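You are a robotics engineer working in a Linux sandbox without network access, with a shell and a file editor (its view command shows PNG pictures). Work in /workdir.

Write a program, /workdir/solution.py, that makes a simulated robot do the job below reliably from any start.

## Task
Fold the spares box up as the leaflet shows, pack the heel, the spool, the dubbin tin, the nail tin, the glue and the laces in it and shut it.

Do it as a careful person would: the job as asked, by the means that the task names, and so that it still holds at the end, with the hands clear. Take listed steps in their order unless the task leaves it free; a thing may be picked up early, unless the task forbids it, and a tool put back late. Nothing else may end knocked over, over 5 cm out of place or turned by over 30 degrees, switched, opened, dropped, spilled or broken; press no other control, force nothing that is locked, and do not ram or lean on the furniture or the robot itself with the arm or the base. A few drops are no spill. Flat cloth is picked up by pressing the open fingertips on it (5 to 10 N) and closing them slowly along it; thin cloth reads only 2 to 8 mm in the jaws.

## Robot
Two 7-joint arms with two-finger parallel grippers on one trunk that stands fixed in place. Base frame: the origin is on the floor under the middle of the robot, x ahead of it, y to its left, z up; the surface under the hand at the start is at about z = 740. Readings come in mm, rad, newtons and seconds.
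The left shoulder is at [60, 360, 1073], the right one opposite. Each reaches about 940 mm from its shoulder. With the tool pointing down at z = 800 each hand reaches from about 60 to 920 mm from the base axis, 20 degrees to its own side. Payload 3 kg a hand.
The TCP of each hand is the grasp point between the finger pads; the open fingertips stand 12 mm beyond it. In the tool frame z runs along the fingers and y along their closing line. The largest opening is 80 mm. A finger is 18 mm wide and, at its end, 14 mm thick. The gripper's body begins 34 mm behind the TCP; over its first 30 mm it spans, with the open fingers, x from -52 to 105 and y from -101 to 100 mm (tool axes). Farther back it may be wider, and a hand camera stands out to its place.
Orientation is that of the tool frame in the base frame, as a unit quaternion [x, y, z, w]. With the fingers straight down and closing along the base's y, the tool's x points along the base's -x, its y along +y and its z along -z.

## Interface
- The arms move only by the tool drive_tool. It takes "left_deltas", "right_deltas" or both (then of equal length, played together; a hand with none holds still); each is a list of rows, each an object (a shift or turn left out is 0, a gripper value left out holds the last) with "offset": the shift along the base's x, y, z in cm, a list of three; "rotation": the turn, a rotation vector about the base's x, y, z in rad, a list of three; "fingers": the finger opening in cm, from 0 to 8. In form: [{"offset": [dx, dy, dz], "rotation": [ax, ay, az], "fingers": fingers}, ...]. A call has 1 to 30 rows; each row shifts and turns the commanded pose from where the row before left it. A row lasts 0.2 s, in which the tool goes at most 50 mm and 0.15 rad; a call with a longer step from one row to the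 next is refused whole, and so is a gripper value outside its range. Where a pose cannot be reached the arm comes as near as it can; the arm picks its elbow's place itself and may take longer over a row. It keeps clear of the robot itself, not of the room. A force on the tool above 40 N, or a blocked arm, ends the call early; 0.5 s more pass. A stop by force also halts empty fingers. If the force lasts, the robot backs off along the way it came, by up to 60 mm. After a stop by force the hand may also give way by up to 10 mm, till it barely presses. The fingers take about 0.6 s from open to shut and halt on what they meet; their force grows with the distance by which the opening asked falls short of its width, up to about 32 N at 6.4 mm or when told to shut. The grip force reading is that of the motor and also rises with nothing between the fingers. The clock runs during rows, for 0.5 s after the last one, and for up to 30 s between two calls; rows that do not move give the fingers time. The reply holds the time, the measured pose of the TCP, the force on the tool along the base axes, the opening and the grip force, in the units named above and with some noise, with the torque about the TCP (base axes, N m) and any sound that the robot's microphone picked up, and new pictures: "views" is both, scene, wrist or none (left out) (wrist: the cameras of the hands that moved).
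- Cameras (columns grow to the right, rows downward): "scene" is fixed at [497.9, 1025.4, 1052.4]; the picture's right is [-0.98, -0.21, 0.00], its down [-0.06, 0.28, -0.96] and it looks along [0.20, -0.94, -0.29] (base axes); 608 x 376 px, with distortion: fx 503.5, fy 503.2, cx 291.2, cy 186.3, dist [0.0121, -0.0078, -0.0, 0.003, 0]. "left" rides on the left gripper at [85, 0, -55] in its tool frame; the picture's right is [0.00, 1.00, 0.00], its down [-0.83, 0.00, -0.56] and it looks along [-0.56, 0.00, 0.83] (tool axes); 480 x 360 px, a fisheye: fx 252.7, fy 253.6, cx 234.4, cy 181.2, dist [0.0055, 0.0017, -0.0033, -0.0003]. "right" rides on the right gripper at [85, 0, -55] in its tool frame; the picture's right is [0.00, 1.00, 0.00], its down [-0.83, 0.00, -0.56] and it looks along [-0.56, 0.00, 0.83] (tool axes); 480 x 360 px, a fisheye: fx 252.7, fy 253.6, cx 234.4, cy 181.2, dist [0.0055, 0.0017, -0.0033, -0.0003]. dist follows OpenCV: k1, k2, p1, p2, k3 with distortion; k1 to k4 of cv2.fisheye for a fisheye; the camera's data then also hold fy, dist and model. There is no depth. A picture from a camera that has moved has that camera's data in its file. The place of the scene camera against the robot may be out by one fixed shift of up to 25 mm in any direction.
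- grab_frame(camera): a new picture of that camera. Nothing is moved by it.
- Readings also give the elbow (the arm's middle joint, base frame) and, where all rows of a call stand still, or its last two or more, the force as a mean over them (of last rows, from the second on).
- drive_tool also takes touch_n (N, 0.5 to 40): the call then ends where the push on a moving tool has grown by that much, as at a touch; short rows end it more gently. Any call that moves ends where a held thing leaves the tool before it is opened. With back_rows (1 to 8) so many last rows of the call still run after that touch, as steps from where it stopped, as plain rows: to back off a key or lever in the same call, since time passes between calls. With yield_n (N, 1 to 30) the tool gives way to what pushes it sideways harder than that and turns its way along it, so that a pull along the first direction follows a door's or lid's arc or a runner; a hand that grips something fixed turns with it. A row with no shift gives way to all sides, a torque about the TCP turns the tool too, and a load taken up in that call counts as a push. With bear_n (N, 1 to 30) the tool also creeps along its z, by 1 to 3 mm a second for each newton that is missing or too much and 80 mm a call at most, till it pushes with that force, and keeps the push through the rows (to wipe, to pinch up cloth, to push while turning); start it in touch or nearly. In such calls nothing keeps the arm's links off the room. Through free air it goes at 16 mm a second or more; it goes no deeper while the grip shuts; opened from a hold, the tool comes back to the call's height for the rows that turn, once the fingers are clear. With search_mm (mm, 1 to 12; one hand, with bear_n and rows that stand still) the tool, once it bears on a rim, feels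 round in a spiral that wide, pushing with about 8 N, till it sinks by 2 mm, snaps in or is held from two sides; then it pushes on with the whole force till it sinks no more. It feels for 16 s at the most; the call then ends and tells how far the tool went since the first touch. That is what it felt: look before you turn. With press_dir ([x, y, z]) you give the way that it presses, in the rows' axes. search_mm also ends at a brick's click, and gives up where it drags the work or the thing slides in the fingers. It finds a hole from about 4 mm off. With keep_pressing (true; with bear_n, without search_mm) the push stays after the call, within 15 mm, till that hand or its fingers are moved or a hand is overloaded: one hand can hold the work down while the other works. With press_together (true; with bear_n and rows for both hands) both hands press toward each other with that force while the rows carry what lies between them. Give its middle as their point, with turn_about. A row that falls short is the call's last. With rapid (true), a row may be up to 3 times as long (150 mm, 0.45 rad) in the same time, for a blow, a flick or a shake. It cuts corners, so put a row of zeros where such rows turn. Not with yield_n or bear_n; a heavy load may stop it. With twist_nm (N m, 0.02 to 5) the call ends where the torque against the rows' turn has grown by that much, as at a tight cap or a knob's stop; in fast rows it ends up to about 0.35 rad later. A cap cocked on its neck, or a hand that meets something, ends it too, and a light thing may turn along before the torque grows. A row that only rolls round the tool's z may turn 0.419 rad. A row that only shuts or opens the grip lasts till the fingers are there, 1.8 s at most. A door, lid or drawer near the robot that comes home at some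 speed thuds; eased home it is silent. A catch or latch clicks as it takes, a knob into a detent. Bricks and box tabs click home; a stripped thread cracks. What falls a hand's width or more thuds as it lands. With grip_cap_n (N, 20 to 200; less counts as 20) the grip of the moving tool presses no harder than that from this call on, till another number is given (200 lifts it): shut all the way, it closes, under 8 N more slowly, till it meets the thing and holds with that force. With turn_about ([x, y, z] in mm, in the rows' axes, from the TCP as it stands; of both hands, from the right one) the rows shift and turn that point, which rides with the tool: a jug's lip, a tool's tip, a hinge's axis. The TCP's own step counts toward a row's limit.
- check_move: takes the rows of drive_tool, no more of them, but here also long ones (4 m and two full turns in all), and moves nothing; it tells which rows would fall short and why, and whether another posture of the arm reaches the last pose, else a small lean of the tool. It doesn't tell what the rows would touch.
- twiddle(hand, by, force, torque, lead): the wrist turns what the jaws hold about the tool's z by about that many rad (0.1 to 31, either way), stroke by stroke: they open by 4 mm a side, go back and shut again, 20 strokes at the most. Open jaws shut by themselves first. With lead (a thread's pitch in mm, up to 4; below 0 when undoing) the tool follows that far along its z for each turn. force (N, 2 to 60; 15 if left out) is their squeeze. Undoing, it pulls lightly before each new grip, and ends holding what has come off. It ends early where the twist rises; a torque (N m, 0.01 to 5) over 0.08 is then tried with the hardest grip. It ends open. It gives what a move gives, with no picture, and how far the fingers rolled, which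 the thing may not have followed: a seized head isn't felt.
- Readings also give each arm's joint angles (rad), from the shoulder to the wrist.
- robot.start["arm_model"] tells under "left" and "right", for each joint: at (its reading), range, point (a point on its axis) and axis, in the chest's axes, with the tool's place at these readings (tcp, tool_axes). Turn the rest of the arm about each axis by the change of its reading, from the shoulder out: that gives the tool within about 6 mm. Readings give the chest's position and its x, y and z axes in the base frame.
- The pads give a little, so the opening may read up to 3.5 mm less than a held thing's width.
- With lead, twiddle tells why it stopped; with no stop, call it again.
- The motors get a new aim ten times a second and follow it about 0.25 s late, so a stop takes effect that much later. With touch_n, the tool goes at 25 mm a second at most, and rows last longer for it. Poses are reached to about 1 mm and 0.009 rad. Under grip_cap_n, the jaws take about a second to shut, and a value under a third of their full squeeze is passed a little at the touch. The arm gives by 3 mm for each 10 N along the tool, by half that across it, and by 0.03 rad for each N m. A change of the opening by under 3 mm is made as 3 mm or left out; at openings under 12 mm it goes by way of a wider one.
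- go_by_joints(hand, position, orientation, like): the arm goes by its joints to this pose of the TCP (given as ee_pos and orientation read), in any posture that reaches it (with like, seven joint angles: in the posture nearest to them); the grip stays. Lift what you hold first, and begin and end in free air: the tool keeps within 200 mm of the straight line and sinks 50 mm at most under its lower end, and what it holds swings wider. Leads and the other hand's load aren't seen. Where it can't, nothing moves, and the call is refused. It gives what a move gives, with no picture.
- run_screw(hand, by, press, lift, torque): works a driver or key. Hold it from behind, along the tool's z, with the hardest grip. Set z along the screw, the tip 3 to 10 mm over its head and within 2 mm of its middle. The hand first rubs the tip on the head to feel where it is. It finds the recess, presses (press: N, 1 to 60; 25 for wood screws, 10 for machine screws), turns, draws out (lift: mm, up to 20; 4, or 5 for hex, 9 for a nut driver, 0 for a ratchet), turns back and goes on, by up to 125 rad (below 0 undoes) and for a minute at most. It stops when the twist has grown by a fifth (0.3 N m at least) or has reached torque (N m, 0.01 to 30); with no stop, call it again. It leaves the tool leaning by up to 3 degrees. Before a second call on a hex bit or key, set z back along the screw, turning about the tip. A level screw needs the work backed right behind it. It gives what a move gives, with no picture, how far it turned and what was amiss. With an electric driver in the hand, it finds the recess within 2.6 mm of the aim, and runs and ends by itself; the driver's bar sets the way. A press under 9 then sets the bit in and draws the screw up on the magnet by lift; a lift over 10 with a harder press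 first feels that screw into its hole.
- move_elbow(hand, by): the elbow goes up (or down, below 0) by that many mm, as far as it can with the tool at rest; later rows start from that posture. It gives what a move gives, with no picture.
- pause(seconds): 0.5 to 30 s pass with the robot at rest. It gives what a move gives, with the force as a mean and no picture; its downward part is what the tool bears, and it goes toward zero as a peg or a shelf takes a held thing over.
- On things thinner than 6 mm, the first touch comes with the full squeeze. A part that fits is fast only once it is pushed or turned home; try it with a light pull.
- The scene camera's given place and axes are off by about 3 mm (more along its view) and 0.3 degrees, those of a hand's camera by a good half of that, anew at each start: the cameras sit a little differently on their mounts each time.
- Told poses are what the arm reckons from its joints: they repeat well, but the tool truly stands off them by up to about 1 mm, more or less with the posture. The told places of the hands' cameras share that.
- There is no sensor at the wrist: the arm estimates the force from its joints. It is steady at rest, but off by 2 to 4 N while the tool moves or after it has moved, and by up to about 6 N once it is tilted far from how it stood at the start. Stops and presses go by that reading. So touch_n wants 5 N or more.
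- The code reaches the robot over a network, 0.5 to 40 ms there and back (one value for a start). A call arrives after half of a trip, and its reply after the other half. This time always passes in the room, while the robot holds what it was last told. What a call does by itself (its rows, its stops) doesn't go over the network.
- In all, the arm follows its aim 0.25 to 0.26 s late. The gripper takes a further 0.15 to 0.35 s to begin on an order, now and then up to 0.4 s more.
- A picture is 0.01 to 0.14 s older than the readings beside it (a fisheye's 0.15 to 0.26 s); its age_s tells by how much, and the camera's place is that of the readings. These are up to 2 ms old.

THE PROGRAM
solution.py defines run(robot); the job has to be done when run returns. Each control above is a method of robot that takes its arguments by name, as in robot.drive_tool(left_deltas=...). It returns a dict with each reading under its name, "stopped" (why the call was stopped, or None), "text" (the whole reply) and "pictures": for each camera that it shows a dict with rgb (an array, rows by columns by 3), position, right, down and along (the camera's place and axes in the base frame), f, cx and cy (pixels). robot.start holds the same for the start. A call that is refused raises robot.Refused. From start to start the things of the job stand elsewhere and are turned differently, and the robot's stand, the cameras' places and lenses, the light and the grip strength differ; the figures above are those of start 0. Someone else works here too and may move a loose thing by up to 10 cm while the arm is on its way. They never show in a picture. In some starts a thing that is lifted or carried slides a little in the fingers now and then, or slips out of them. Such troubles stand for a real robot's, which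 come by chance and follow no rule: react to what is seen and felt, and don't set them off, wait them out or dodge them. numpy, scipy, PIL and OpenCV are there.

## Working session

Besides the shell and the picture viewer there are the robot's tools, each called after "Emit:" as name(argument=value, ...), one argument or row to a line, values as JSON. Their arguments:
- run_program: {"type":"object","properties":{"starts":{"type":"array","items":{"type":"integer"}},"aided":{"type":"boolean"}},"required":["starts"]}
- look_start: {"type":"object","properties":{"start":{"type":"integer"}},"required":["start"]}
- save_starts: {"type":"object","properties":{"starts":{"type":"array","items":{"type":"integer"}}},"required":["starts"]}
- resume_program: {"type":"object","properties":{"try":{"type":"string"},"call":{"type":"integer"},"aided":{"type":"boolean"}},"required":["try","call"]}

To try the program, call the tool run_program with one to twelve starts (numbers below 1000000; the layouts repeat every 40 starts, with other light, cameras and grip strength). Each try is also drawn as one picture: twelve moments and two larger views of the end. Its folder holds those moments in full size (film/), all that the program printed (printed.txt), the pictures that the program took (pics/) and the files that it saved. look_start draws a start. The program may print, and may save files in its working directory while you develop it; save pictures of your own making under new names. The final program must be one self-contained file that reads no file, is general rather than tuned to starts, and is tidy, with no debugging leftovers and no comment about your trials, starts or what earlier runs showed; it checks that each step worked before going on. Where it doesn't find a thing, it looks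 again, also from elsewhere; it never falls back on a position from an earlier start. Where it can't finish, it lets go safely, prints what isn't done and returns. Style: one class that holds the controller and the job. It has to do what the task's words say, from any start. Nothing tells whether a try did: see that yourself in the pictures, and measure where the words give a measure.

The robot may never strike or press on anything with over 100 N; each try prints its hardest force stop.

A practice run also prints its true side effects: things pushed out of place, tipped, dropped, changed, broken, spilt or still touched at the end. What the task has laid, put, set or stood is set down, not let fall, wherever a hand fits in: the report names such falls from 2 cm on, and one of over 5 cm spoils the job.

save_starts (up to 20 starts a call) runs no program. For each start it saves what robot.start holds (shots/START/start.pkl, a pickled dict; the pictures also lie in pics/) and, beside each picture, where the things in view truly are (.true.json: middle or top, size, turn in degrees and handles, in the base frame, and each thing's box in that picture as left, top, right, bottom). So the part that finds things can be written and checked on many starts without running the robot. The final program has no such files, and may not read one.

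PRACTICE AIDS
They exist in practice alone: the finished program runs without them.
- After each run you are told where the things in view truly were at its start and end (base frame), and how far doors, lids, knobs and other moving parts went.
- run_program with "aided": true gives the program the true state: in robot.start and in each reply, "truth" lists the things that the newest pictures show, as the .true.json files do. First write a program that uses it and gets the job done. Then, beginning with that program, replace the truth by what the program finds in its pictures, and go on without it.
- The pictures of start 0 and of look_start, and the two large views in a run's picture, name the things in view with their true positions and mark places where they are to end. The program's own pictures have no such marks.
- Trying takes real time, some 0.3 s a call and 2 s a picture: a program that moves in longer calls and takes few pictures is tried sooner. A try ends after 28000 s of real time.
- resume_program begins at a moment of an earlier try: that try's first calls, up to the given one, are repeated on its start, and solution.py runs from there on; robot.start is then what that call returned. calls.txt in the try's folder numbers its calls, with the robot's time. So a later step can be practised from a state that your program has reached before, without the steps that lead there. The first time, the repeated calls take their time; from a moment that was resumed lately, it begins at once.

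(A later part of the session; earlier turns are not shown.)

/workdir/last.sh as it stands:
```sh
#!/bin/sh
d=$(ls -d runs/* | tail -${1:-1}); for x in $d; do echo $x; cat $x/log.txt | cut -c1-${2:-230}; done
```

Emit:
resume_program(
  try="030_start30",
  call=187,
  aided=true,
)

```text
start 30: the program ran to its end; ended at 303 s after 31 calls; force stops 2, the hardest at 40 N; side effects: none; picture: runs/032_start30/film.png
truly, at the start (base frame, mm): spares box middle [512.0, 126.0, 741.0], turned 11.0 degrees; heel middle [706.0, -129.0, 748.0], turned -102.0 degrees; spares box inside top [512.0, 127.0, 743.0], turned 11.0 degrees; spool middle [673.0, -286.0, 751.0], turned -104.0 degrees; dubbin tin middle [553.0, -304.0, 748.0], turned 21.0 degrees; nail tin middle [582.0, -145.0, 748.0], turned -157.0 degrees; glue middle [404.0, -170.0, 749.0], turned -44.0 degrees; laces middle [547.0, -221.0, 749.0], turned -9.0 degrees; spares box right side middle [648.0, 152.0, 741.0], turned to 0.0 degrees (shut 90.0, open 0.0); spares box back wall middle [491.0, 237.0, 741.0], turned to -0.0 degrees (shut 90.0, open 0.0); spares box right back ear middle [627.0, 262.0, 741.0], turned to 0.0 degrees (shut 90.0, open 0.0); spares box front wall middle [534.0, 15.0, 741.0], turned to -0.0 degrees (shut 90.0, open 0.0); spares box right front ear middle [669.0, 41.0, 741.0], turned to -0.0 degrees (shut 90.0, open 0.0); spares box wall top middle [539.0, -15.0, 741.0], turned to -0.0 degrees (shut 90.0, open 0.0); spares box left side middle [377.0, 100.0, 741.0], turned to 0.0 degrees (shut 90.0, open 0.0); spares box inner wall middle [545.0, -44.0, 741.0], turned to -0.0 degrees (shut 90.0, open 0.0)
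truly, at the end (base frame, mm): spares box middle [510.0, 109.0, 742.0], turned 1.0 degrees; dubbin tin middle [553.0, -304.0, 748.0], turned 21.0 degrees; nail tin middle [582.0, -145.0, 748.0], turned -157.0 degrees; glue middle [404.0, -170.0, 749.0], turned -44.0 degrees; laces middle [547.0, -221.0, 749.0], turned -9.0 degrees; spares box lid middle [507.0, 330.0, 741.0], turned to 0.0 degrees (shut 90.0, open 0.0); spares box lid flap middle [505.0, 433.0, 742.0], turned to 0.0 degrees (shut 90.0, open 0.0); spares box back wall middle [509.0, 222.0, 741.0], turned to -0.0 degrees (shut 90.0, open 0.0); spares box left back ear middle [426.0, 197.0, 769.0], turned to 77.8 degrees (shut 90.0, open 0.0); spares box left lid wing middle [379.0, 331.0, 742.0], turned to 0.1 degrees (shut 90.0, open 0.0); spares box right lid wing middle [634.0, 335.0, 742.0], turned to 0.1 degrees (shut 90.0, open 0.0); spares box left side middle [398.0, 107.0, 768.0], turned to 88.7 degrees (shut 90.0, open 0.0); spares box inner wall middle [512.0, 29.0, 769.0], turned to 97.6 degrees (shut 90.0, open 0.0); spares box wall top middle [512.0, 25.0, 795.0], turned to 81.5 degrees (shut 90.0, open 0.0); leaflet middle [848.0, 148.0, 873.0], turned -90.0 degrees
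truly, parts that move: spares box right side turns from 90 (shut) to 0 (open) degrees: 0 at the start, 0 to 91.4 on the way, 88.8 at the end; spares box back wall turns from 90 (shut) to 0 (open) degrees: -0 at the start, -0 to -0 on the way, -0 at the end; spares box right back ear turns from 90 (shut) to 0 (open) degrees: 0 at the start, 0 to 76.7 on the way, 76.7 at the end; spares box front wall turns from 90 (shut) to 0 (open) degrees: -0 at the start, -0 to 89.5 on the way, 89.5 at the end; spares box right front ear turns from 90 (shut) to 0 (open) degrees: -0 at the start, -0 to -0 on the way, -0 at the end; spares box wall top turns from 90 (shut) to 0 (open) degrees: -0 at the start, -0 to 81.5 on the way, 81.5 at the end; spares box left side turns from 90 (shut) to 0 (open) degrees: 0 at the start, 0 to 91.2 on the way, 88.7 at the end; spares box inner wall turns from 90 (shut) to 0 (open) degrees: -0 at the start, -0 to 97.7 on the way, 97.6 at the end
```

```bash
cd /workdir && ./last.sh 1 400
```

```text
runs/032_start30
frame [510. 107. 740.] 1.0 t=280
  STOP stopped in row 21 (left hand): the force on the tool passed its limit at 40 N (the readings are from after the stop); the commanded pose is now the measured one
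  q [-0.6  0.6  0.2  2.2  0.8  0.8  0.5] [ 0.6  1.2  0.5  1.4  0.1  0.2 -1. ]
lid flap 40 5 z0 11.6 d6.1 z11.5 a0.0 n2 t12 | d4.4 z11.7 a0.0 n5 t6 | d3.9 z11.7 a0.0 n4 t2 | d1.0 z11.6 a0.0 n8 t8 | d-3.1 z11.9 a0.0 n6 t8 | d-5.8 z11.7 a0.0 n1 t1
292s end l1,354,15.4 F-0,0,-2  |  | 510 108 742 y1 t0
  STOP stopped in row 6 (left hand): the force on the tool passed its limit at 40 N (the readings are from after the stop); the commanded pose is now the measured one
  q [-0.5  0.5  0.2  2.3  0.7  0.7  0.6] [ 0.6  1.2  0.5  1.4  0.1  0.2 -1. ]
lid flap 30 8 z0 9.1 d3.5 z9.1 a0.0 n3 t11 | d2.4 z9.3 a0.0 n7 t6 | d1.9 z9.4 a0.0 n10 t10 | d-1.8 z9.1 a0.0 n10 t9 | d-3.2 z9.3 a0.0 n11 t9 | d-4.7 z9.2 a0.0 n12 t12
302s end l0,355,15.3 F-5,11,10  |  | 510 109 741 y1 t0
  SHORT left 10 [-0.524, 0.517, 0.145, 2.302, 0.723, 0.677, 0.545] []
```

```bash
cd /workdir && ls && ls runs
```

```text
__pycache__
core.py
e8.py
e9.py
last.sh
lib.py
mk.sh
old
pics
runs
sheet.py
shots
solution.py
start0
topview.py
v
003_start0
004_start25
005_start25
006_start25
007_start20
007_start25
007_start30
008_start25
008_start30
009_start25
010_start20
010_start25
010_start30
011_start20
012_start20
012_start25
012_start30
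013_start20
013_start30
014_start25
014_start30
015_start30
016_start30
017_start30
018_start30
019_start30
020_start30
021_start30
022_start30
023_start30
024_start30
025_start30
026_start30
027_start30
028_start30
029_start30
030_start30
031_start30
032_start30
```

```bash
cd /workdir && cat core.py && cat e9.py && cat mk.sh last.sh sheet.py
```

```text
import numpy as np, time
from scipy.spatial.transform import Rotation as Rot
DOWN = np.diag([-1., 1., -1.])
rad = np.radians
LOG = open('log.txt', 'w')
def print(*a): LOG.write(' '.join(str(x) for x in a)+'\n'); LOG.flush()
np.set_printoptions(precision=1, suppress=True, linewidth=200)
def V(*a): return np.array(a, float)
U, W, Z = np.eye(3)
L, Rt = 'left', 'right'
TIP = V(0, 0, 12)
def sin(a): return np.sin(rad(a))
def cos(a): return np.cos(rad(a))
def rot(axis, deg): return Rot.from_rotvec(np.array(axis)/np.linalg.norm(axis)*rad(deg)).as_matrix()
def ori(yaw, lean=0, toward=U): return rot(np.cross(Z, toward), lean) @ rot(Z, yaw) @ DOWN
def at(p, R, off=TIP): return np.array(p, float) - R @ off, R
class Stop(Exception): pass
class Core:
    def __init__(s, robot):
        s.robot = robot; s.r = robot.start; s.aim = {}; s.T = {}; s.pressing = set(); s.show = ''
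        for h in (L, Rt): s.sync(h)
        s.take(robot.start)
        s.c = V(0,0,740); s.B = np.eye(3)
    def take(s, r):
        s.r = r
        for t in r.get('truth', []): s.T[t['name'].replace('spares box ', '')] = t
        return r
    def frame(s):
        s.look()
        b = s.T['spares box']; s.c = V(b['centre'][0], b['centre'][1], 740); s.B = rot(Z, b['yaw'])
        print('frame', s.c, b['yaw'], 't=%.0f' % s.r['time_s'])
    def world(s, p, R): return s.c + s.B @ p, s.B @ R
    def local(s, p, R): return s.B.T @ (p - s.c), s.B.T @ R
    def read(s, h): return np.array(s.r[h+'_ee_pos']), Rot.from_quat(s.r[h+'_orientation']).as_matrix()
    def pose(s, h): return s.local(*s.read(h))
    def now(s, h): return s.local(*s.aim[h])
    def force(s, h): return s.B.T @ np.array(s.r[h+'_ft_force'])
    def sync(s, h): s.aim[h] = s.read(h)
    def drive(s, ways, mm=45, ang=.14, f=None, hold=0, **kw):
        rows = {h: [] for h in ways}
        for i in range(len(next(iter(ways.values())))):
            seg = {}; n = 1
            for h, w in ways.items():
                p, R = s.world(*w[i][:2]); p0, R0 = s.aim[h]
                d = p - p0; a = Rot.from_matrix(R @ R0.T).as_rotvec()
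                seg[h] = d, a; s.aim[h] = p, R
                n = max(n, int(np.ceil(max(np.linalg.norm(d)/mm, np.linalg.norm(a)/ang)-1e-6)))
            for h, (d, a) in seg.items():
                rows[h] += [{'offset': list(d/n/10), 'rotation': list(a/n)} for _ in range(n)]
                if len(ways[h][i]) > 2: rows[h][-n]['fingers'] = ways[h][i][2]/10
        for h in rows:
            rows[h] += [{'offset': [0,0,0]} for _ in range(hold)]
            if f is not None: rows[h][0]['fingers'] = f/10
        n = len(next(iter(rows.values())))
        views = kw.pop('views', None)
        if 'press_dir' in kw: kw['press_dir'] = list(s.B @ kw['press_dir'])
        for i in range(0, n, 30):
            k = dict(kw)
            if views and i+30 >= n: k['views'] = views
            s.take(s.robot.drive_tool(**{h+'_deltas': r[i:i+30] for h, r in rows.items()}, **k))
            if s.r['stopped']:
                if 'as was asked' not in s.r['stopped']: print('  STOP', s.r['stopped'])
                break
        for h in ways:
            e = np.linalg.norm(s.aim[h][0] - s.read(h)[0])
            if e > 9 and h not in s.pressing and not s.r['stopped'] and 'bear_n' not in kw:
                print('  SHORT', h, '%.0f' % e, s.r[h+'_joint angles'], [l for l in s.r['text'].split('\n') if l.split(':')[0] not in s.r]); raise Stop
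        if s.r['stopped'] or 'bear_n' in kw or 'yield_n' in kw:
            for h in ways: s.sync(h)
        return s.r
    def go(s, h, *poses, **kw): return s.drive({h: poses}, **kw)
    def by(s, h, d, **kw):
        p, R = s.now(h); return s.go(h, (p+np.array(d), R), **kw)
    def over(s, goals, z=170, **kw):
        ways = {}
        for h in goals:
            if h in s.pressing: s.release(h)
        for h, (p, R) in goals.items():
            p0, R0 = s.now(h); top = max(z, p[2])
            ways[h] = [(V(*p0[:2], max(top, p0[2])), R0), (V(*p[:2], top), R), (p, R)]
        return s.drive(ways, **kw)
    def park(s, h):
        sg = 1 if h == L else -1
        s.over({h: s.local(V(450, 60+sg*380, 1000), DOWN)})
    def look(s, cam='scene'):
        r = s.robot.grab_frame(camera=cam)
        for t in r.get('truth', []): s.T[t['name'].replace('spares box ', '')] = t
        return r
    def angles(s):
        return ' '.join(''.join(w[0] for w in n.split()).upper()+('d' if n=='lid' else 'l' if n=='lid flap' else '')+'=%.0f' % t['now'] for n, t in sorted(s.T.items()) if abs(t.get('now', 0)) > .9 and s.show in n+' ')
    def log(s, tag, *hs):
        b = s.T.get('spares box', {})
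        print('%.0fs' % s.r['time_s'], tag, *[h[0]+'%.0f,%.0f,%.1f F%.0f,%.0f,%.0f' % (*s.pose(h)[0], *s.force(h)) for h in hs], 'S' if s.r['stopped'] else '', '|', s.angles(), '|', '%d %d %d y%d t%d' % (*b['centre'], b['yaw'], b['tilt']) if b else '', *[l for l in s.r['text'].split('\n') if 'sound' in l or 'click' in l])
    def probe(s, h, *poses):
        p0, R0 = s.aim[h]; rows = []
        for q in poses:
            p, R = s.world(*q); rows.append({'offset': list((p-p0)/10), 'rotation': list(Rot.from_matrix(R@R0.T).as_rotvec())}); p0, R0 = p, R
        return s.robot.check_move(**{h+'_deltas': rows})['text']
    def touch(s, h, d=(0,0,-15), n=5, mm=2): return s.by(h, d, touch_n=n, mm=mm)
    def hold(s, h, p, R, n=20, f=0):
        s.over({h: at(V(*p, 14+f/8), R)}, f=f, z=130)
        s.touch(h, (0,0,-25), mm=3)
        s.by(h, (0,0,0), bear_n=n, keep_pressing=True, hold=3, press_dir=-Z); s.pressing.add(h)
    def release(s, h):
        s.by(h, Z*30, hold=1); s.sync(h); s.pressing.discard(h)
    def joints(s): print('  q', *[np.round(s.r[h+'_joint angles'], 1) for h in (L, Rt)])
def arc(hinge, out, a, r, under=0): return hinge + (out*cos(a) + Z*sin(a))*r + (out*sin(a) - Z*cos(a))*under
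def pad(p, out, yaw, lean, w): return at(p, ori(yaw, lean, out), TIP + ori(yaw).T @ out*w/2)
def flank(p, out, yaw, lean): return at(p, ori(yaw, lean, out), TIP - ori(yaw).T @ out*8.5)


EAR = 59.5
def peel_ears(s, su, to=None):
    S = {L: 1, Rt: -1}; w = 50; N = 10
    hinge = {h: V(su*144, 83.5*g, 1.5) for h, g in S.items()}
    e = {h: V(0,0,0) for h in S}
    def P(h, a, c, dz=0): return pad(arc(hinge[h], W*S[h], a, EAR-c) + e[h] + Z*dz, W*S[h], 0, 4.2, w)
    s.over({h: P(h, 0, -4, 6) for h in S}, f=w)
    for h in S:
        s.touch(h, (0,0,-8)); e[h][2] = max((s.now(h)[0] - P(h, 0, -4)[0])[2], -.6) + .1
    s.drive({h: [P(h, 0, -4)] for h in S}, mm=8, hold=2)
    f0 = {h: s.force(h) for h in S}; c = 3
    def n(): return np.mean([(s.force(h)-f0[h])[1]*S[h] for h in S])
    for k in range(4):
        s.drive({h: [P(h, 0, c)] for h in S}, mm=2.5, hold=2)
        if n() > N-1.5: break
        c += np.clip((N-n())/3.5, .5, 2)
    print('dz %.1f %.1f c %.1f n %.1f' % (e[L][2], e[Rt][2], c, n()))
    s.drive({h: [P(h, 4, c)] for h in S}, mm=2.5)
    if to is not None:
        c0 = s.c; yaw = np.degrees(np.arctan2(s.B[1, 0], s.B[0, 0])); ways = {h: [] for h in S}
        for t in np.linspace(0, 1, 9)[1:]:
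            c1, B = c0 + (V(*to, 740)-c0)*t, rot(Z, yaw*(1-t))
            for h in S: p, R = P(h, 4, c); ways[h].append(s.local(c1 + B@p, B@R))
        s.drive(ways, mm=8, ang=.03, hold=1); s.c, s.B = c1, B; s.log('carried n=%.1f' % n())
    s.drive({h: [P(h, a, c) for a in np.linspace(4, 39, 8)[1:]] for h in S}, mm=3, hold=2); s.log('up n=%.1f' % n())
    s.drive({h: [(s.now(h)[0] + W*S[h]*25, s.now(h)[1])] for h in S}, mm=8)
    s.drive({h: [(s.now(h)[0] + W*S[h]*60 + Z*120, s.now(h)[1])] for h in S}); s.log('off')
def wedge(hinge, out, length, yaw, a, lean, reach):
    up = out*sin(lean) + Z*cos(lean)
    if a + lean >= 90: return flank(arc(hinge, out, a, length-reach, 1.5), out, yaw, lean)
    return flank(arc(hinge, out, a, length, 1.5) - up*reach, out, yaw, lean)
def fold_ear(s, su, sv):
    h = L if sv > 0 else Rt; out = W*sv
    def Q(a): return wedge(V(su*132, 83.5*sv, 1.5), out, EAR-np.interp(a, [14, 45], [1, 0]), -90*sv, a, 12, np.interp(a, [12, 30, 70], [4, 9, 18]))
    p, R = Q(12)
    s.over({h: (p + out*8, R)}, z=110, f=0)
    s.go(h, *[Q(a) for a in (12, 20, 30, 40, 50, 60, 70, 78)], mm=6); s.log('78', h)
    s.go(h, *[Q(a) for a in np.linspace(78, 165, 9)[1:]], mm=10, hold=2); s.log('165', h)
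    s.go(h, *[Q(a) for a in np.linspace(165, 80, 6)[1:]], mm=14); s.by(h, out*20+Z*60); s.log('rest')
def aside(s, h):
    sv = 1 if h == L else -1
    s.over({h: at(V(0, sv*240, 150), ori(-45*sv))}, z=130)
def swap(s, h, p, n=18, lean=20):
    g = L if h == Rt else Rt; sv = 1 if h == L else -1
    if g in s.pressing: aside(s, h)
    aside(s, g)
    s.hold(h, p, ori(-90*sv, lean, W*sv), n=n); s.joints()
def raise_side(s, su):
    h = L if su > 0 else Rt; out = U*su; hinge = V(su*110.5, su*81, 1.5)
    def E(a, gap=0): return at(arc(hinge, out, a, 50.5+gap, -np.interp(a, [0, 60], [25, 35])) + out*8.5, ori(0, 12, W*su))
    s.over({h: E(0, 10)}, z=120, f=0); s.joints()
    for a0, a1 in ((0, 30), (30, 60)):
        s.go(h, *[E(a) for a in np.linspace(a0, a1, 6)], mm=6, hold=2); s.log('edge', h)
    s.go(h, E(40, 10), E(20, 25), mm=12); s.log('off')
    def Q(a): return wedge(V(su*110.5, su*45, 1.5), out, 52.5, 0, a, np.interp(a, [40, 90], [18, 10]), np.interp(a, [18, 60], [8, 12]))
    p, R = Q(18)
    s.go(h, (p + out*12 + Z*25, R), (p + out*8, R))
    s.go(h, *[Q(a) for a in (18, 25, 30, 40, 50)], mm=6, hold=1); s.log('50', h)
    s.go(h, *[Q(a) for a in (60, 70, 78, 85, 92, 96)], mm=6, hold=10); s.log('96', h); s.joints()
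    s.by(h, out*50, mm=12); s.by(h, Z*80); s.log('rest')
def peel_front(s):
    h = Rt; out = -W; w = 50; e = V(0,0,0); N = 7
    def P(a, c, dz=0): return pad(arc(V(0, -145, 1.5), out, a, 54-c) + e + Z*dz, out, 0, 4.2, w)
    s.over({h: P(0, -5, 6)}, f=w, z=120)
    s.touch(h, (0,0,-8)); e[2] = max((s.now(h)[0] - P(0, -5)[0])[2], -.6) + .1
    s.go(h, P(0, -5), hold=2); f0 = s.force(h); c = 2
    def n(): return (s.force(h)-f0) @ out
    for k in range(4):
        s.go(h, P(0, c), mm=2.5, hold=2)
        if n() > N-1.5: break
        c += np.clip((N-n())/3.5, .5, 2)
    print('dz %.1f c %.1f n %.1f' % (e[2], c, n()))
    for a0, a1 in ((0, 20), (20, 40), (40, 58)):
        s.go(h, *[P(a, c) for a in np.linspace(a0, a1, 5)[1:]], mm=3, hold=2); s.log('up', h)
    s.by(h, out*40, mm=8); s.log('off')
def raise_front(s):
    h = Rt; out = -W; hinge = V(0, -87, 1.5)
    p, R = wedge(hinge, out, 112, -90, 7, 10, 8.8)
    s.over({h: (p + out*8, R)}, z=90, f=0)
    s.go(h, *[wedge(hinge, out, r, -90, a, b, 6+a*.4) for a, r, b in ((7, 109, 10), (12, 107, 12), (17, 105, 16), (23, 103, 24), (30, 102, 35))], mm=5); s.log('30', h)
    for a, r, b in ((35, 80, 35), (50, 75, 35), (70, 73, 28), (85, 73, 20), (96, 73, 15)):
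        s.go(h, flank(arc(hinge, out, a, r), out, -90, b), mm=8, hold=1); s.log(f'{a}', h)
    s.by(h, (0,0,0), hold=15); s.by(h, out*75+Z*10, mm=12); s.by(h, out*30+Z*60); s.look(); s.log('rest')
def press_ears(s):
    def C(a, up=0): return at(arc(V(110.5, 86, 1.5), U, a, 50.5, -38.5) + Z*up, ori(-90, np.clip(92-a, 0, 22), U), V(0, 72, -34))
    def Q(a, up=0): return at(arc(V(-110.5, -84, 1.5), -U, a, 50.5, -38.5) + Z*up, ori(-90, 20, -U), V(0, -3, 12))
    s.over({L: C(45, 5), Rt: Q(45, 5)}, z=120, f=0); s.joints()
    for a0, a1 in ((45, 60), (60, 75), (75, 92)):
        A = np.linspace(a0, a1, 4)
        s.drive({L: [C(a, np.interp(a, [45, 50, 80, 92], [2, -2, -3.5, -2.5])) for a in A], Rt: [Q(a, np.interp(a, [45, 50, 70, 92], [2, -1.5, -2, 1])) for a in A]}, mm=4, ang=.04, hold=2); s.look(); s.look(L); s.log('both', L, Rt)
    s.by(L, (0,0,0), bear_n=20, keep_pressing=True, hold=4, press_dir=-Z); s.pressing.add(L); s.log('bear', L)
    s.by(Rt, -U*10+Z*25, mm=10); s.by(Rt, -U*20+Z*60); s.look(); s.look(Rt); s.log('free', L)
def roll(s):
    h = Rt
    def A(v, z, w, lean=12): return (*at(V(0, v, z), ori(0, lean, -W), TIP + W*w/2), w)
    s.over({h: A(-175, 66, 50)[:2]}, z=130, f=50); s.joints()
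    for q in ((-135, 72, 50), (-105, 82, 50), (-80, 80, 50), (-58, 68, 50), (-46, 56, 50), (-44, 45, 50), (-49, 35, 42, 8), (-56, 28, 33, 5), (-64, 23, 25, 2), (-72, 20, 17, 0), (-77.5, 19, 11, 0)):
        s.go(h, A(*q), mm=6 if q[2] == 50 else 3, hold=2); s.look(h); s.log(str(q)+' w%.1f' % s.r[h+'_width'], h)
    s.by(h, (0,0,0), f=0, hold=5); s.look(h); s.log('shut w%.1f' % s.r[h+'_width'], h)
    s.by(h, (0,0,0), f=40, hold=5); s.look(h); s.log('open', h)
def heard(s): return [l for l in s.r['text'].split('\n') if l.split(':')[0] not in s.r and 'joints allow' not in l]
def crease(s, h, hinge, out, yaw, length, to, N=11, w=50, lean0=4.2, by_pad=True):
    e = V(0,0,0)
    def P(a, c, dz=0, lean=lean0, w=w): return pad(arc(hinge, out, a, length-c) + e + Z*dz, out, yaw, lean, w)
    s.over({h: P(0, -5, 6)}, f=w, z=110); s.joints()
    s.touch(h, (0,0,-8)); e[2] = max((s.now(h)[0] - P(0, -5)[0])[2], -.6) + .1
    s.go(h, P(0, -5), hold=2); f0 = s.force(h); c = 2
    def n(): return (s.force(h)-f0) @ out
    for k in range(4):
        s.go(h, P(0, c), mm=2.5, hold=2)
        if n() > N-1.5: break
        c += np.clip((N-n())/3.5, .5, 2)
    print('dz %.1f c %.1f n %.1f' % (e[2], c, n()))
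    for a0, a1 in ((0, 20), (20, 42), (42, 60))[:2+by_pad]:
        s.go(h, *[P(a, c) for a in np.linspace(a0, a1, 5)[1:]], mm=3, hold=1); s.look(h); s.look(); s.log('up', h)
    if not by_pad:
        s.by(h, (0,0,0), hold=8); s.by(h, out*25, mm=8)
        def Q(a): return wedge(hinge, out, length-np.interp(a, [14, 45], [1, 0]), yaw-90, a, 14, np.interp(a, [12, 30, 70], [4, 8, 12]))
        p, R = Q(12)
        s.over({h: (p + out*8, R)}, z=80, f=0)
        s.go(h, *[Q(a) for a in (12, 20, 30, 40, 50, 60, 70, 78)], mm=5); s.look(h); s.log('78', h)
        s.go(h, *[Q(a) for a in np.linspace(78, to, 7)[1:]], mm=8, hold=15); s.look(h); s.log('over', h)
        s.go(h, *[Q(a) for a in np.linspace(to, 75, 5)[1:]], mm=14); s.by(h, out*20+Z*60); s.look(h); s.log('rest'); return
    s.go(h, *[P(a, np.interp(a, [60, 70, 90], [c, c+1, 11])) for a in np.linspace(60, 90, 5)[1:]], mm=4, hold=1); s.look(h); s.log('90', h)
    s.go(h, *[P(a, 11, lean=np.interp(a, [90, 130], [4.2, 12])) for a in np.linspace(90, to, 5)[1:]], mm=5, hold=15); s.look(h); s.log('over', h); s.joints()
    s.go(h, *[P(a, 11, lean=np.interp(a, [90, 130], [4.2, 12])) for a in np.linspace(to, 70, 5)[1:]], mm=10); s.by(h, out*5+Z*60); s.look(h); s.log('rest')

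def chisel(s, name, edge, out, yaw, lean, n):
    h = L
    def P(d, z=0): return flank(edge + out*d + Z*z, out, yaw, lean)
    s.over({h: P(6, 8)}, f=0, z=70); s.joints()
    s.touch(h, (0,0,-12)); z0 = s.now(h)[0][2] - P(6)[0][2]; f0 = s.force(h); o = []
    for k in range(6):
        s.by(h, -out*2.5, mm=1.25, bear_n=n, press_dir=-Z); s.look(h); f = s.force(h)-f0
        o.append('d%.1f z%.1f a%.1f n%.0f t%.0f' % ((s.pose(h)[0]-P(0)[0]) @ out, s.pose(h)[0][2]-P(0)[0][2], s.T[name]['now'], f @ out, f[2]))
        if f @ out > 18 or s.r['stopped']: break
    print(name, lean, n, 'z0 %.1f' % z0, ' | '.join(o)); s.log('end', h); s.by(h, out*25+Z*3, mm=8)
def run(robot):
    s = Core(robot); s.frame(); s.pressing = {Rt}; s.show = 'lid'
    try:
        chisel(s, 'lid flap', V(0, 346, 0), W, 90, 40, 5)
        chisel(s, 'lid flap', V(0, 346, 0), W, 90, 30, 8)
    except Stop: pass
#!/bin/sh
cat core.py "$1" > solution.py; python3 -m py_compile solution.py
#!/bin/sh
d=$(ls -d runs/* | tail -${1:-1}); for x in $d; do echo $x; cat $x/log.txt | cut -c1-${2:-230}; done
import sys,glob,cv2,numpy as np
# sheet.py run idx,idx,.. x0 y0 x1 y1 scale
d=sorted(glob.glob(f'runs/{int(sys.argv[1]):03d}_*'))[0]; fs=sorted(glob.glob(d+'/film/*.png'))
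x0,y0,x1,y1=map(int,sys.argv[3:7]); k=float(sys.argv[7]); out=[]
for i in map(int,sys.argv[2].split(',')):
    a=cv2.resize(cv2.imread(fs[i])[y0:y1,x0:x1],None,fx=k,fy=k,interpolation=cv2.INTER_CUBIC); cv2.putText(a,fs[i].split('/')[-1],(4,14),0,.5,(0,255,255)); out.append(a)
cv2.imwrite('v/a.png',np.hstack(out))
```

View /workdir/runs/032_start30/film.png

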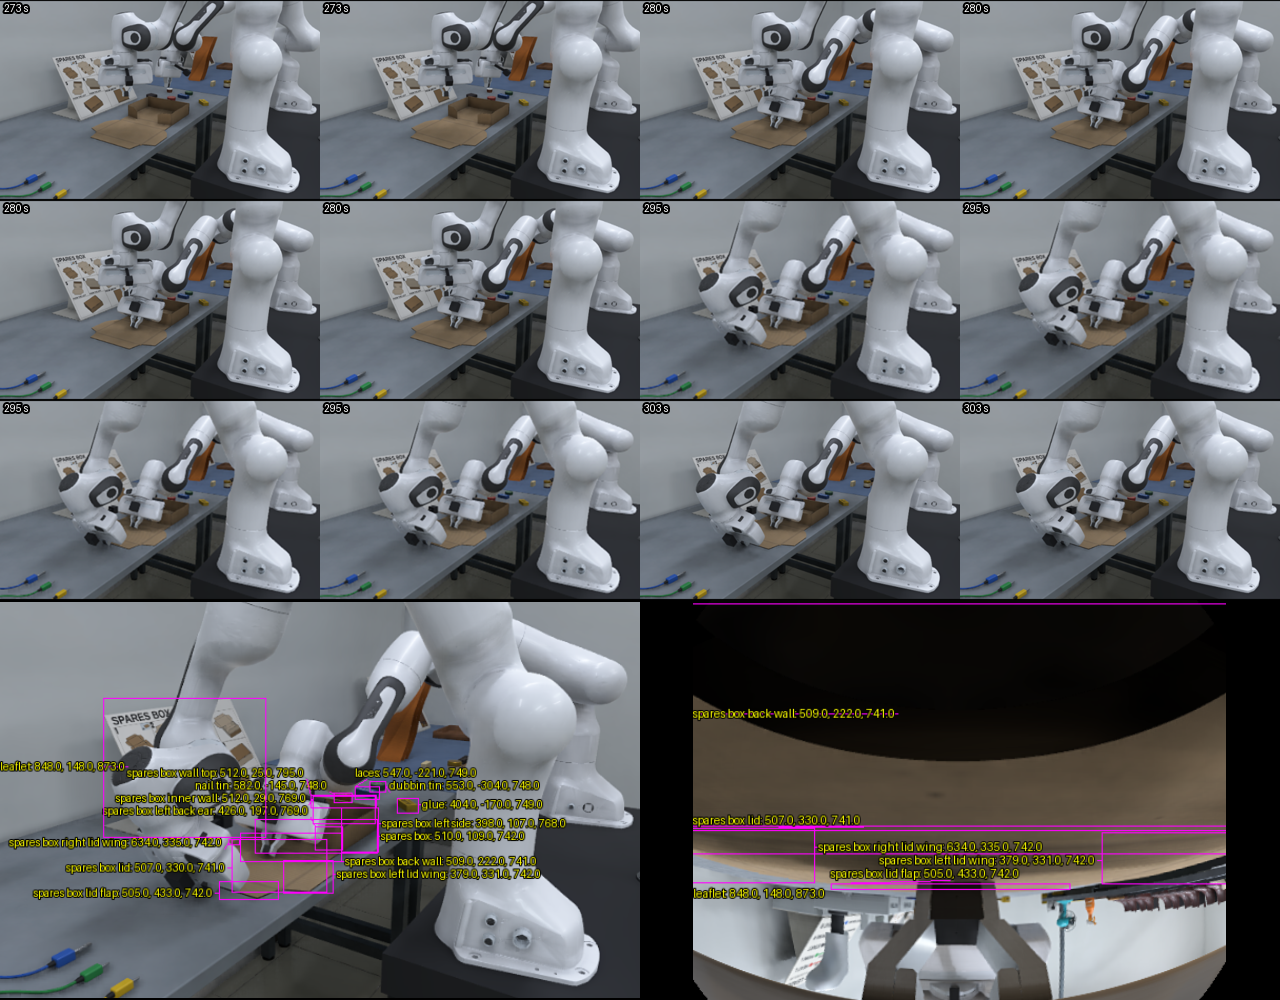

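```bash
cd /workdir && ./last.sh 3 400; ls runs/032_start30/film runs/032_start30/pics | head -60; cat lib.py
```

```text
runs/030_start30
frame [509. 107. 740.] 1.0 t=273
  q [-0.4  0.   0.4  2.6 -0.   0.6 -0.7] [ 0.6  1.2  0.5  1.4  0.1  0.2 -1. ]
  q [-0.4  0.4  0.2  2.5  0.   0.2 -0.2] [ 0.6  1.2  0.5  1.4  0.1  0.2 -1. ]
dz 0.6 c 2.9 n 10.1
290s up l0,324,29.7 F1,-1,-2  |  | 510 107 741 y1 t0
293s up l0,315,43.6 F0,-2,-2  |  | 510 107 741 y1 t0
303s 78 l0,320,42.6 F1,-0,-2  |  | 510 107 741 y1 t0
308s over l0,284,28.8 F1,-0,-1  |  | 510 107 741 y1 t0
310s rest  |  | 510 107 741 y1 t0
  q [-0.4  0.7  0.4  2.  -0.5  0.6 -1.2] [ 0.6  1.2  0.5  1.4  0.1  0.2 -1. ]
dz 0.2 c 2.0 n 10.1
319s up l121,248,29.5 F1,-1,-1  |  | 510 108 741 y1 t0
321s up l113,248,43.2 F1,-1,-1  |  | 510 108 741 y1 t0
324s up l103,249,51.7 F1,0,-2  |  | 510 108 741 y1 t0
326s 90 l82,249,48.8 F0,-0,-2  |  | 510 108 741 y1 t0
331s over l59,249,39.8 F0,-0,-1  |  | 510 108 741 y1 t0
  q [-0.5  0.6  0.4  2.2 -0.4  0.7 -1.3] [ 0.6  1.2  0.5  1.4  0.1  0.2 -1. ]
333s rest  |  | 510 108 741 y1 t0
  q [ 0.2  0.3 -0.3  2.9 -0.7 -0.2 -1. ] [ 0.6  1.2  0.5  1.4  0.1  0.2 -1. ]
dz -0.5 c 7.0 n 7.1
346s up l-120,249,25.6 F-10,3,-3  | LLW=14 | 512 107 741 y1 t0
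349s up l-110,248,39.9 F-1,-0,-1  |  | 512 107 741 y1 t0
350s up l-100,248,46.4 F-0,0,-2  |  | 512 107 741 y1 t0
353s 90 l-83,248,47.9 F1,-1,-1  |  | 512 107 741 y1 t0
358s over l-59,248,39.4 F-1,-0,-1  |  | 512 107 741 y1 t0
  q [ 0.2  0.3 -0.4  2.8 -0.7 -0.2 -1. ] [ 0.6  1.2  0.5  1.4  0.1  0.2 -1. ]
360s rest  |  | 512 107 741 y1 t0
runs/031_start30
frame [510. 107. 740.] 1.0 t=280
right lid wing lean 4.2 dz 0.7 c 8.1 n 5.1 fz 3.4 [120.8 248.4  17.3]
   2:0.0 slip0.2 n4 t3 | 4:0.0 slip0.5 n1 t0
right lid wing lean 4.2 dz 0.2 c 10.7 n 13.5 fz -0.9 [122.4 250.2  17.5]
   2:4.1 slip-2.2 n15 t-2 | 4:6.1 slip-1.8 n15 t-1 | 6:6.7 slip-1.8 n15 t-1 | 9:9.5 slip-2.2 n16 t-2 | 12:11.8 slip-2.2 n15 t-3 | 16:14.3 slip-2.0 n16 t-2 | 20:17.5 slip-1.9 n15 t-1 | 26:22.4 slip-1.7 n13 t-2 | 32:5.1 slip11.1 n0 t-1
lid flap lean 4.2 dz -0.3 c 2.0 n 10.2 fz -0.1 [  0.4 323.4  15.3]
   2:1.1 slip-0.1 n10 t-2 | 4:2.8 slip0.0 n9 t-3 | 6:4.6 slip-0.0 n9 t-4 | 9:7.3 slip-0.1 n8 t-3 | 12:10.3 slip0.2 n9 t-4 | 16:13.2 slip-0.1 n8 t-4 | 20:0.0 slip14.6 n-3 t-2
runs/032_start30
frame [510. 107. 740.] 1.0 t=280
  STOP stopped in row 21 (left hand): the force on the tool passed its limit at 40 N (the readings are from after the stop); the commanded pose is now the measured one
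  q [-0.6  0.6  0.2  2.2  0.8  0.8  0.5] [ 0.6  1.2  0.5  1.4  0.1  0.2 -1. ]
lid flap 40 5 z0 11.6 d6.1 z11.5 a0.0 n2 t12 | d4.4 z11.7 a0.0 n5 t6 | d3.9 z11.7 a0.0 n4 t2 | d1.0 z11.6 a0.0 n8 t8 | d-3.1 z11.9 a0.0 n6 t8 | d-5.8 z11.7 a0.0 n1 t1
292s end l1,354,15.4 F-0,0,-2  |  | 510 108 742 y1 t0
  STOP stopped in row 6 (left hand): the force on the tool passed its limit at 40 N (the readings are from after the stop); the commanded pose is now the measured one
  q [-0.5  0.5  0.2  2.3  0.7  0.7  0.6] [ 0.6  1.2  0.5  1.4  0.1  0.2 -1. ]
lid flap 30 8 z0 9.1 d3.5 z9.1 a0.0 n3 t11 | d2.4 z9.3 a0.0 n7 t6 | d1.9 z9.4 a0.0 n10 t10 | d-1.8 z9.1 a0.0 n10 t9 | d-3.2 z9.3 a0.0 n11 t9 | d-4.7 z9.2 a0.0 n12 t12
302s end l0,355,15.3 F-5,11,10  |  | 510 109 741 y1 t0
  SHORT left 10 [-0.524, 0.517, 0.145, 2.302, 0.723, 0.677, 0.545] []
runs/032_start30/film:
00_273s.png
01_273s.png
02_280s.png
03_280s.png
04_280s.png
05_280s.png
06_295s.png
07_295s.png
08_295s.png
09_295s.png
10_303s.png
11_303s.png

runs/032_start30/pics:
233_scene.json
233_scene.png
237_left.json
237_left.png
239_left.json
239_left.png
241_left.json
241_left.png
243_left.json
243_left.png
245_left.json
245_left.png
247_left.json
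247_left.png
253_left.json
253_left.png
255_left.json
255_left.png
257_left.json
257_left.png
259_left.json
259_left.png
261_left.json
261_left.png
263_left.json
263_left.png
import numpy as np, cv2, json, glob, pickle
from PIL import Image
def load(path):
    c = json.load(open(path.replace('.png', '.json')))
    for k in ('position','right','down','along','dist'): c[k] = np.array(c[k], float)
    c['rgb'] = np.array(Image.open(path).convert('RGB'))
    return c
def project(c, P):
    d = np.asarray(P, float) - c['position']
    x, y, z = d @ c['right'], d @ c['down'], d @ c['along']
    k = c['dist']
    if c['model'] == 'fisheye':
        r = np.hypot(x, y); t = np.arctan2(r, z); t2 = t*t
        s = t*(1+t2*(k[0]+t2*(k[1]+t2*(k[2]+t2*k[3]))))/np.maximum(r, 1e-9)
        u, v = x*s, y*s
        bad = t > 1.2
    else:
        zz = np.maximum(z, 1e-6); a, b = x/zz, y/zz; r2 = a*a+b*b
        g = 1+r2*(k[0]+r2*(k[1]+r2*k[4]))
        u = a*g+2*k[2]*a*b+k[3]*(r2+2*a*a); v = b*g+k[2]*(r2+2*b*b)+2*k[3]*a*b
        bad = (z <= 0) | (r2 > 1.5)
    out = np.stack([c['f']*u+c['cx'], c['fy']*v+c['cy']], -1)
    out[bad] = -1000
    return out
def ortho(c, centre, yaw, xr, yr, z, s=2):
    xs = np.arange(xr[0], xr[1], 1/s); ys = np.arange(yr[1], yr[0], -1/s)
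    X, Y = np.meshgrid(xs, ys); cs, sn = np.cos(yaw), np.sin(yaw)
    P = np.stack([centre[0]+cs*X-sn*Y, centre[1]+sn*X+cs*Y, np.full_like(X, z)], -1)
    uv = project(c, P).astype(np.float32)
    return cv2.remap(c['rgb'], uv[..., 0], uv[..., 1], cv2.INTER_CUBIC)
def grid(im, xr, yr, s, step=10):
    im = im.copy()
    for x in range(int(np.ceil(xr[0]/step))*step, xr[1], step):
        u = int((x-xr[0])*s); cv2.line(im, (u, 0), (u, 8), (255,255,0), 1)
        if x % (2*step) == 0: cv2.putText(im, str(x), (u-10, 20), 0, .35, (255,255,0), 1)
        for y in range(int(np.ceil(yr[0]/step))*step, yr[1], step):
            v = int((yr[1]-y)*s)
            if 0 <= v < im.shape[0] and u < im.shape[1]: im[v, u] = (0, 0, 255)
    for y in range(int(np.ceil(yr[0]/step))*step, yr[1], step):
        v = int((yr[1]-y)*s); cv2.line(im, (0, v), (8, v), (255,255,0), 1)
        if y % (2*step) == 0: cv2.putText(im, str(y), (10, v+4), 0, .35, (255,255,0), 1)
    return im
```

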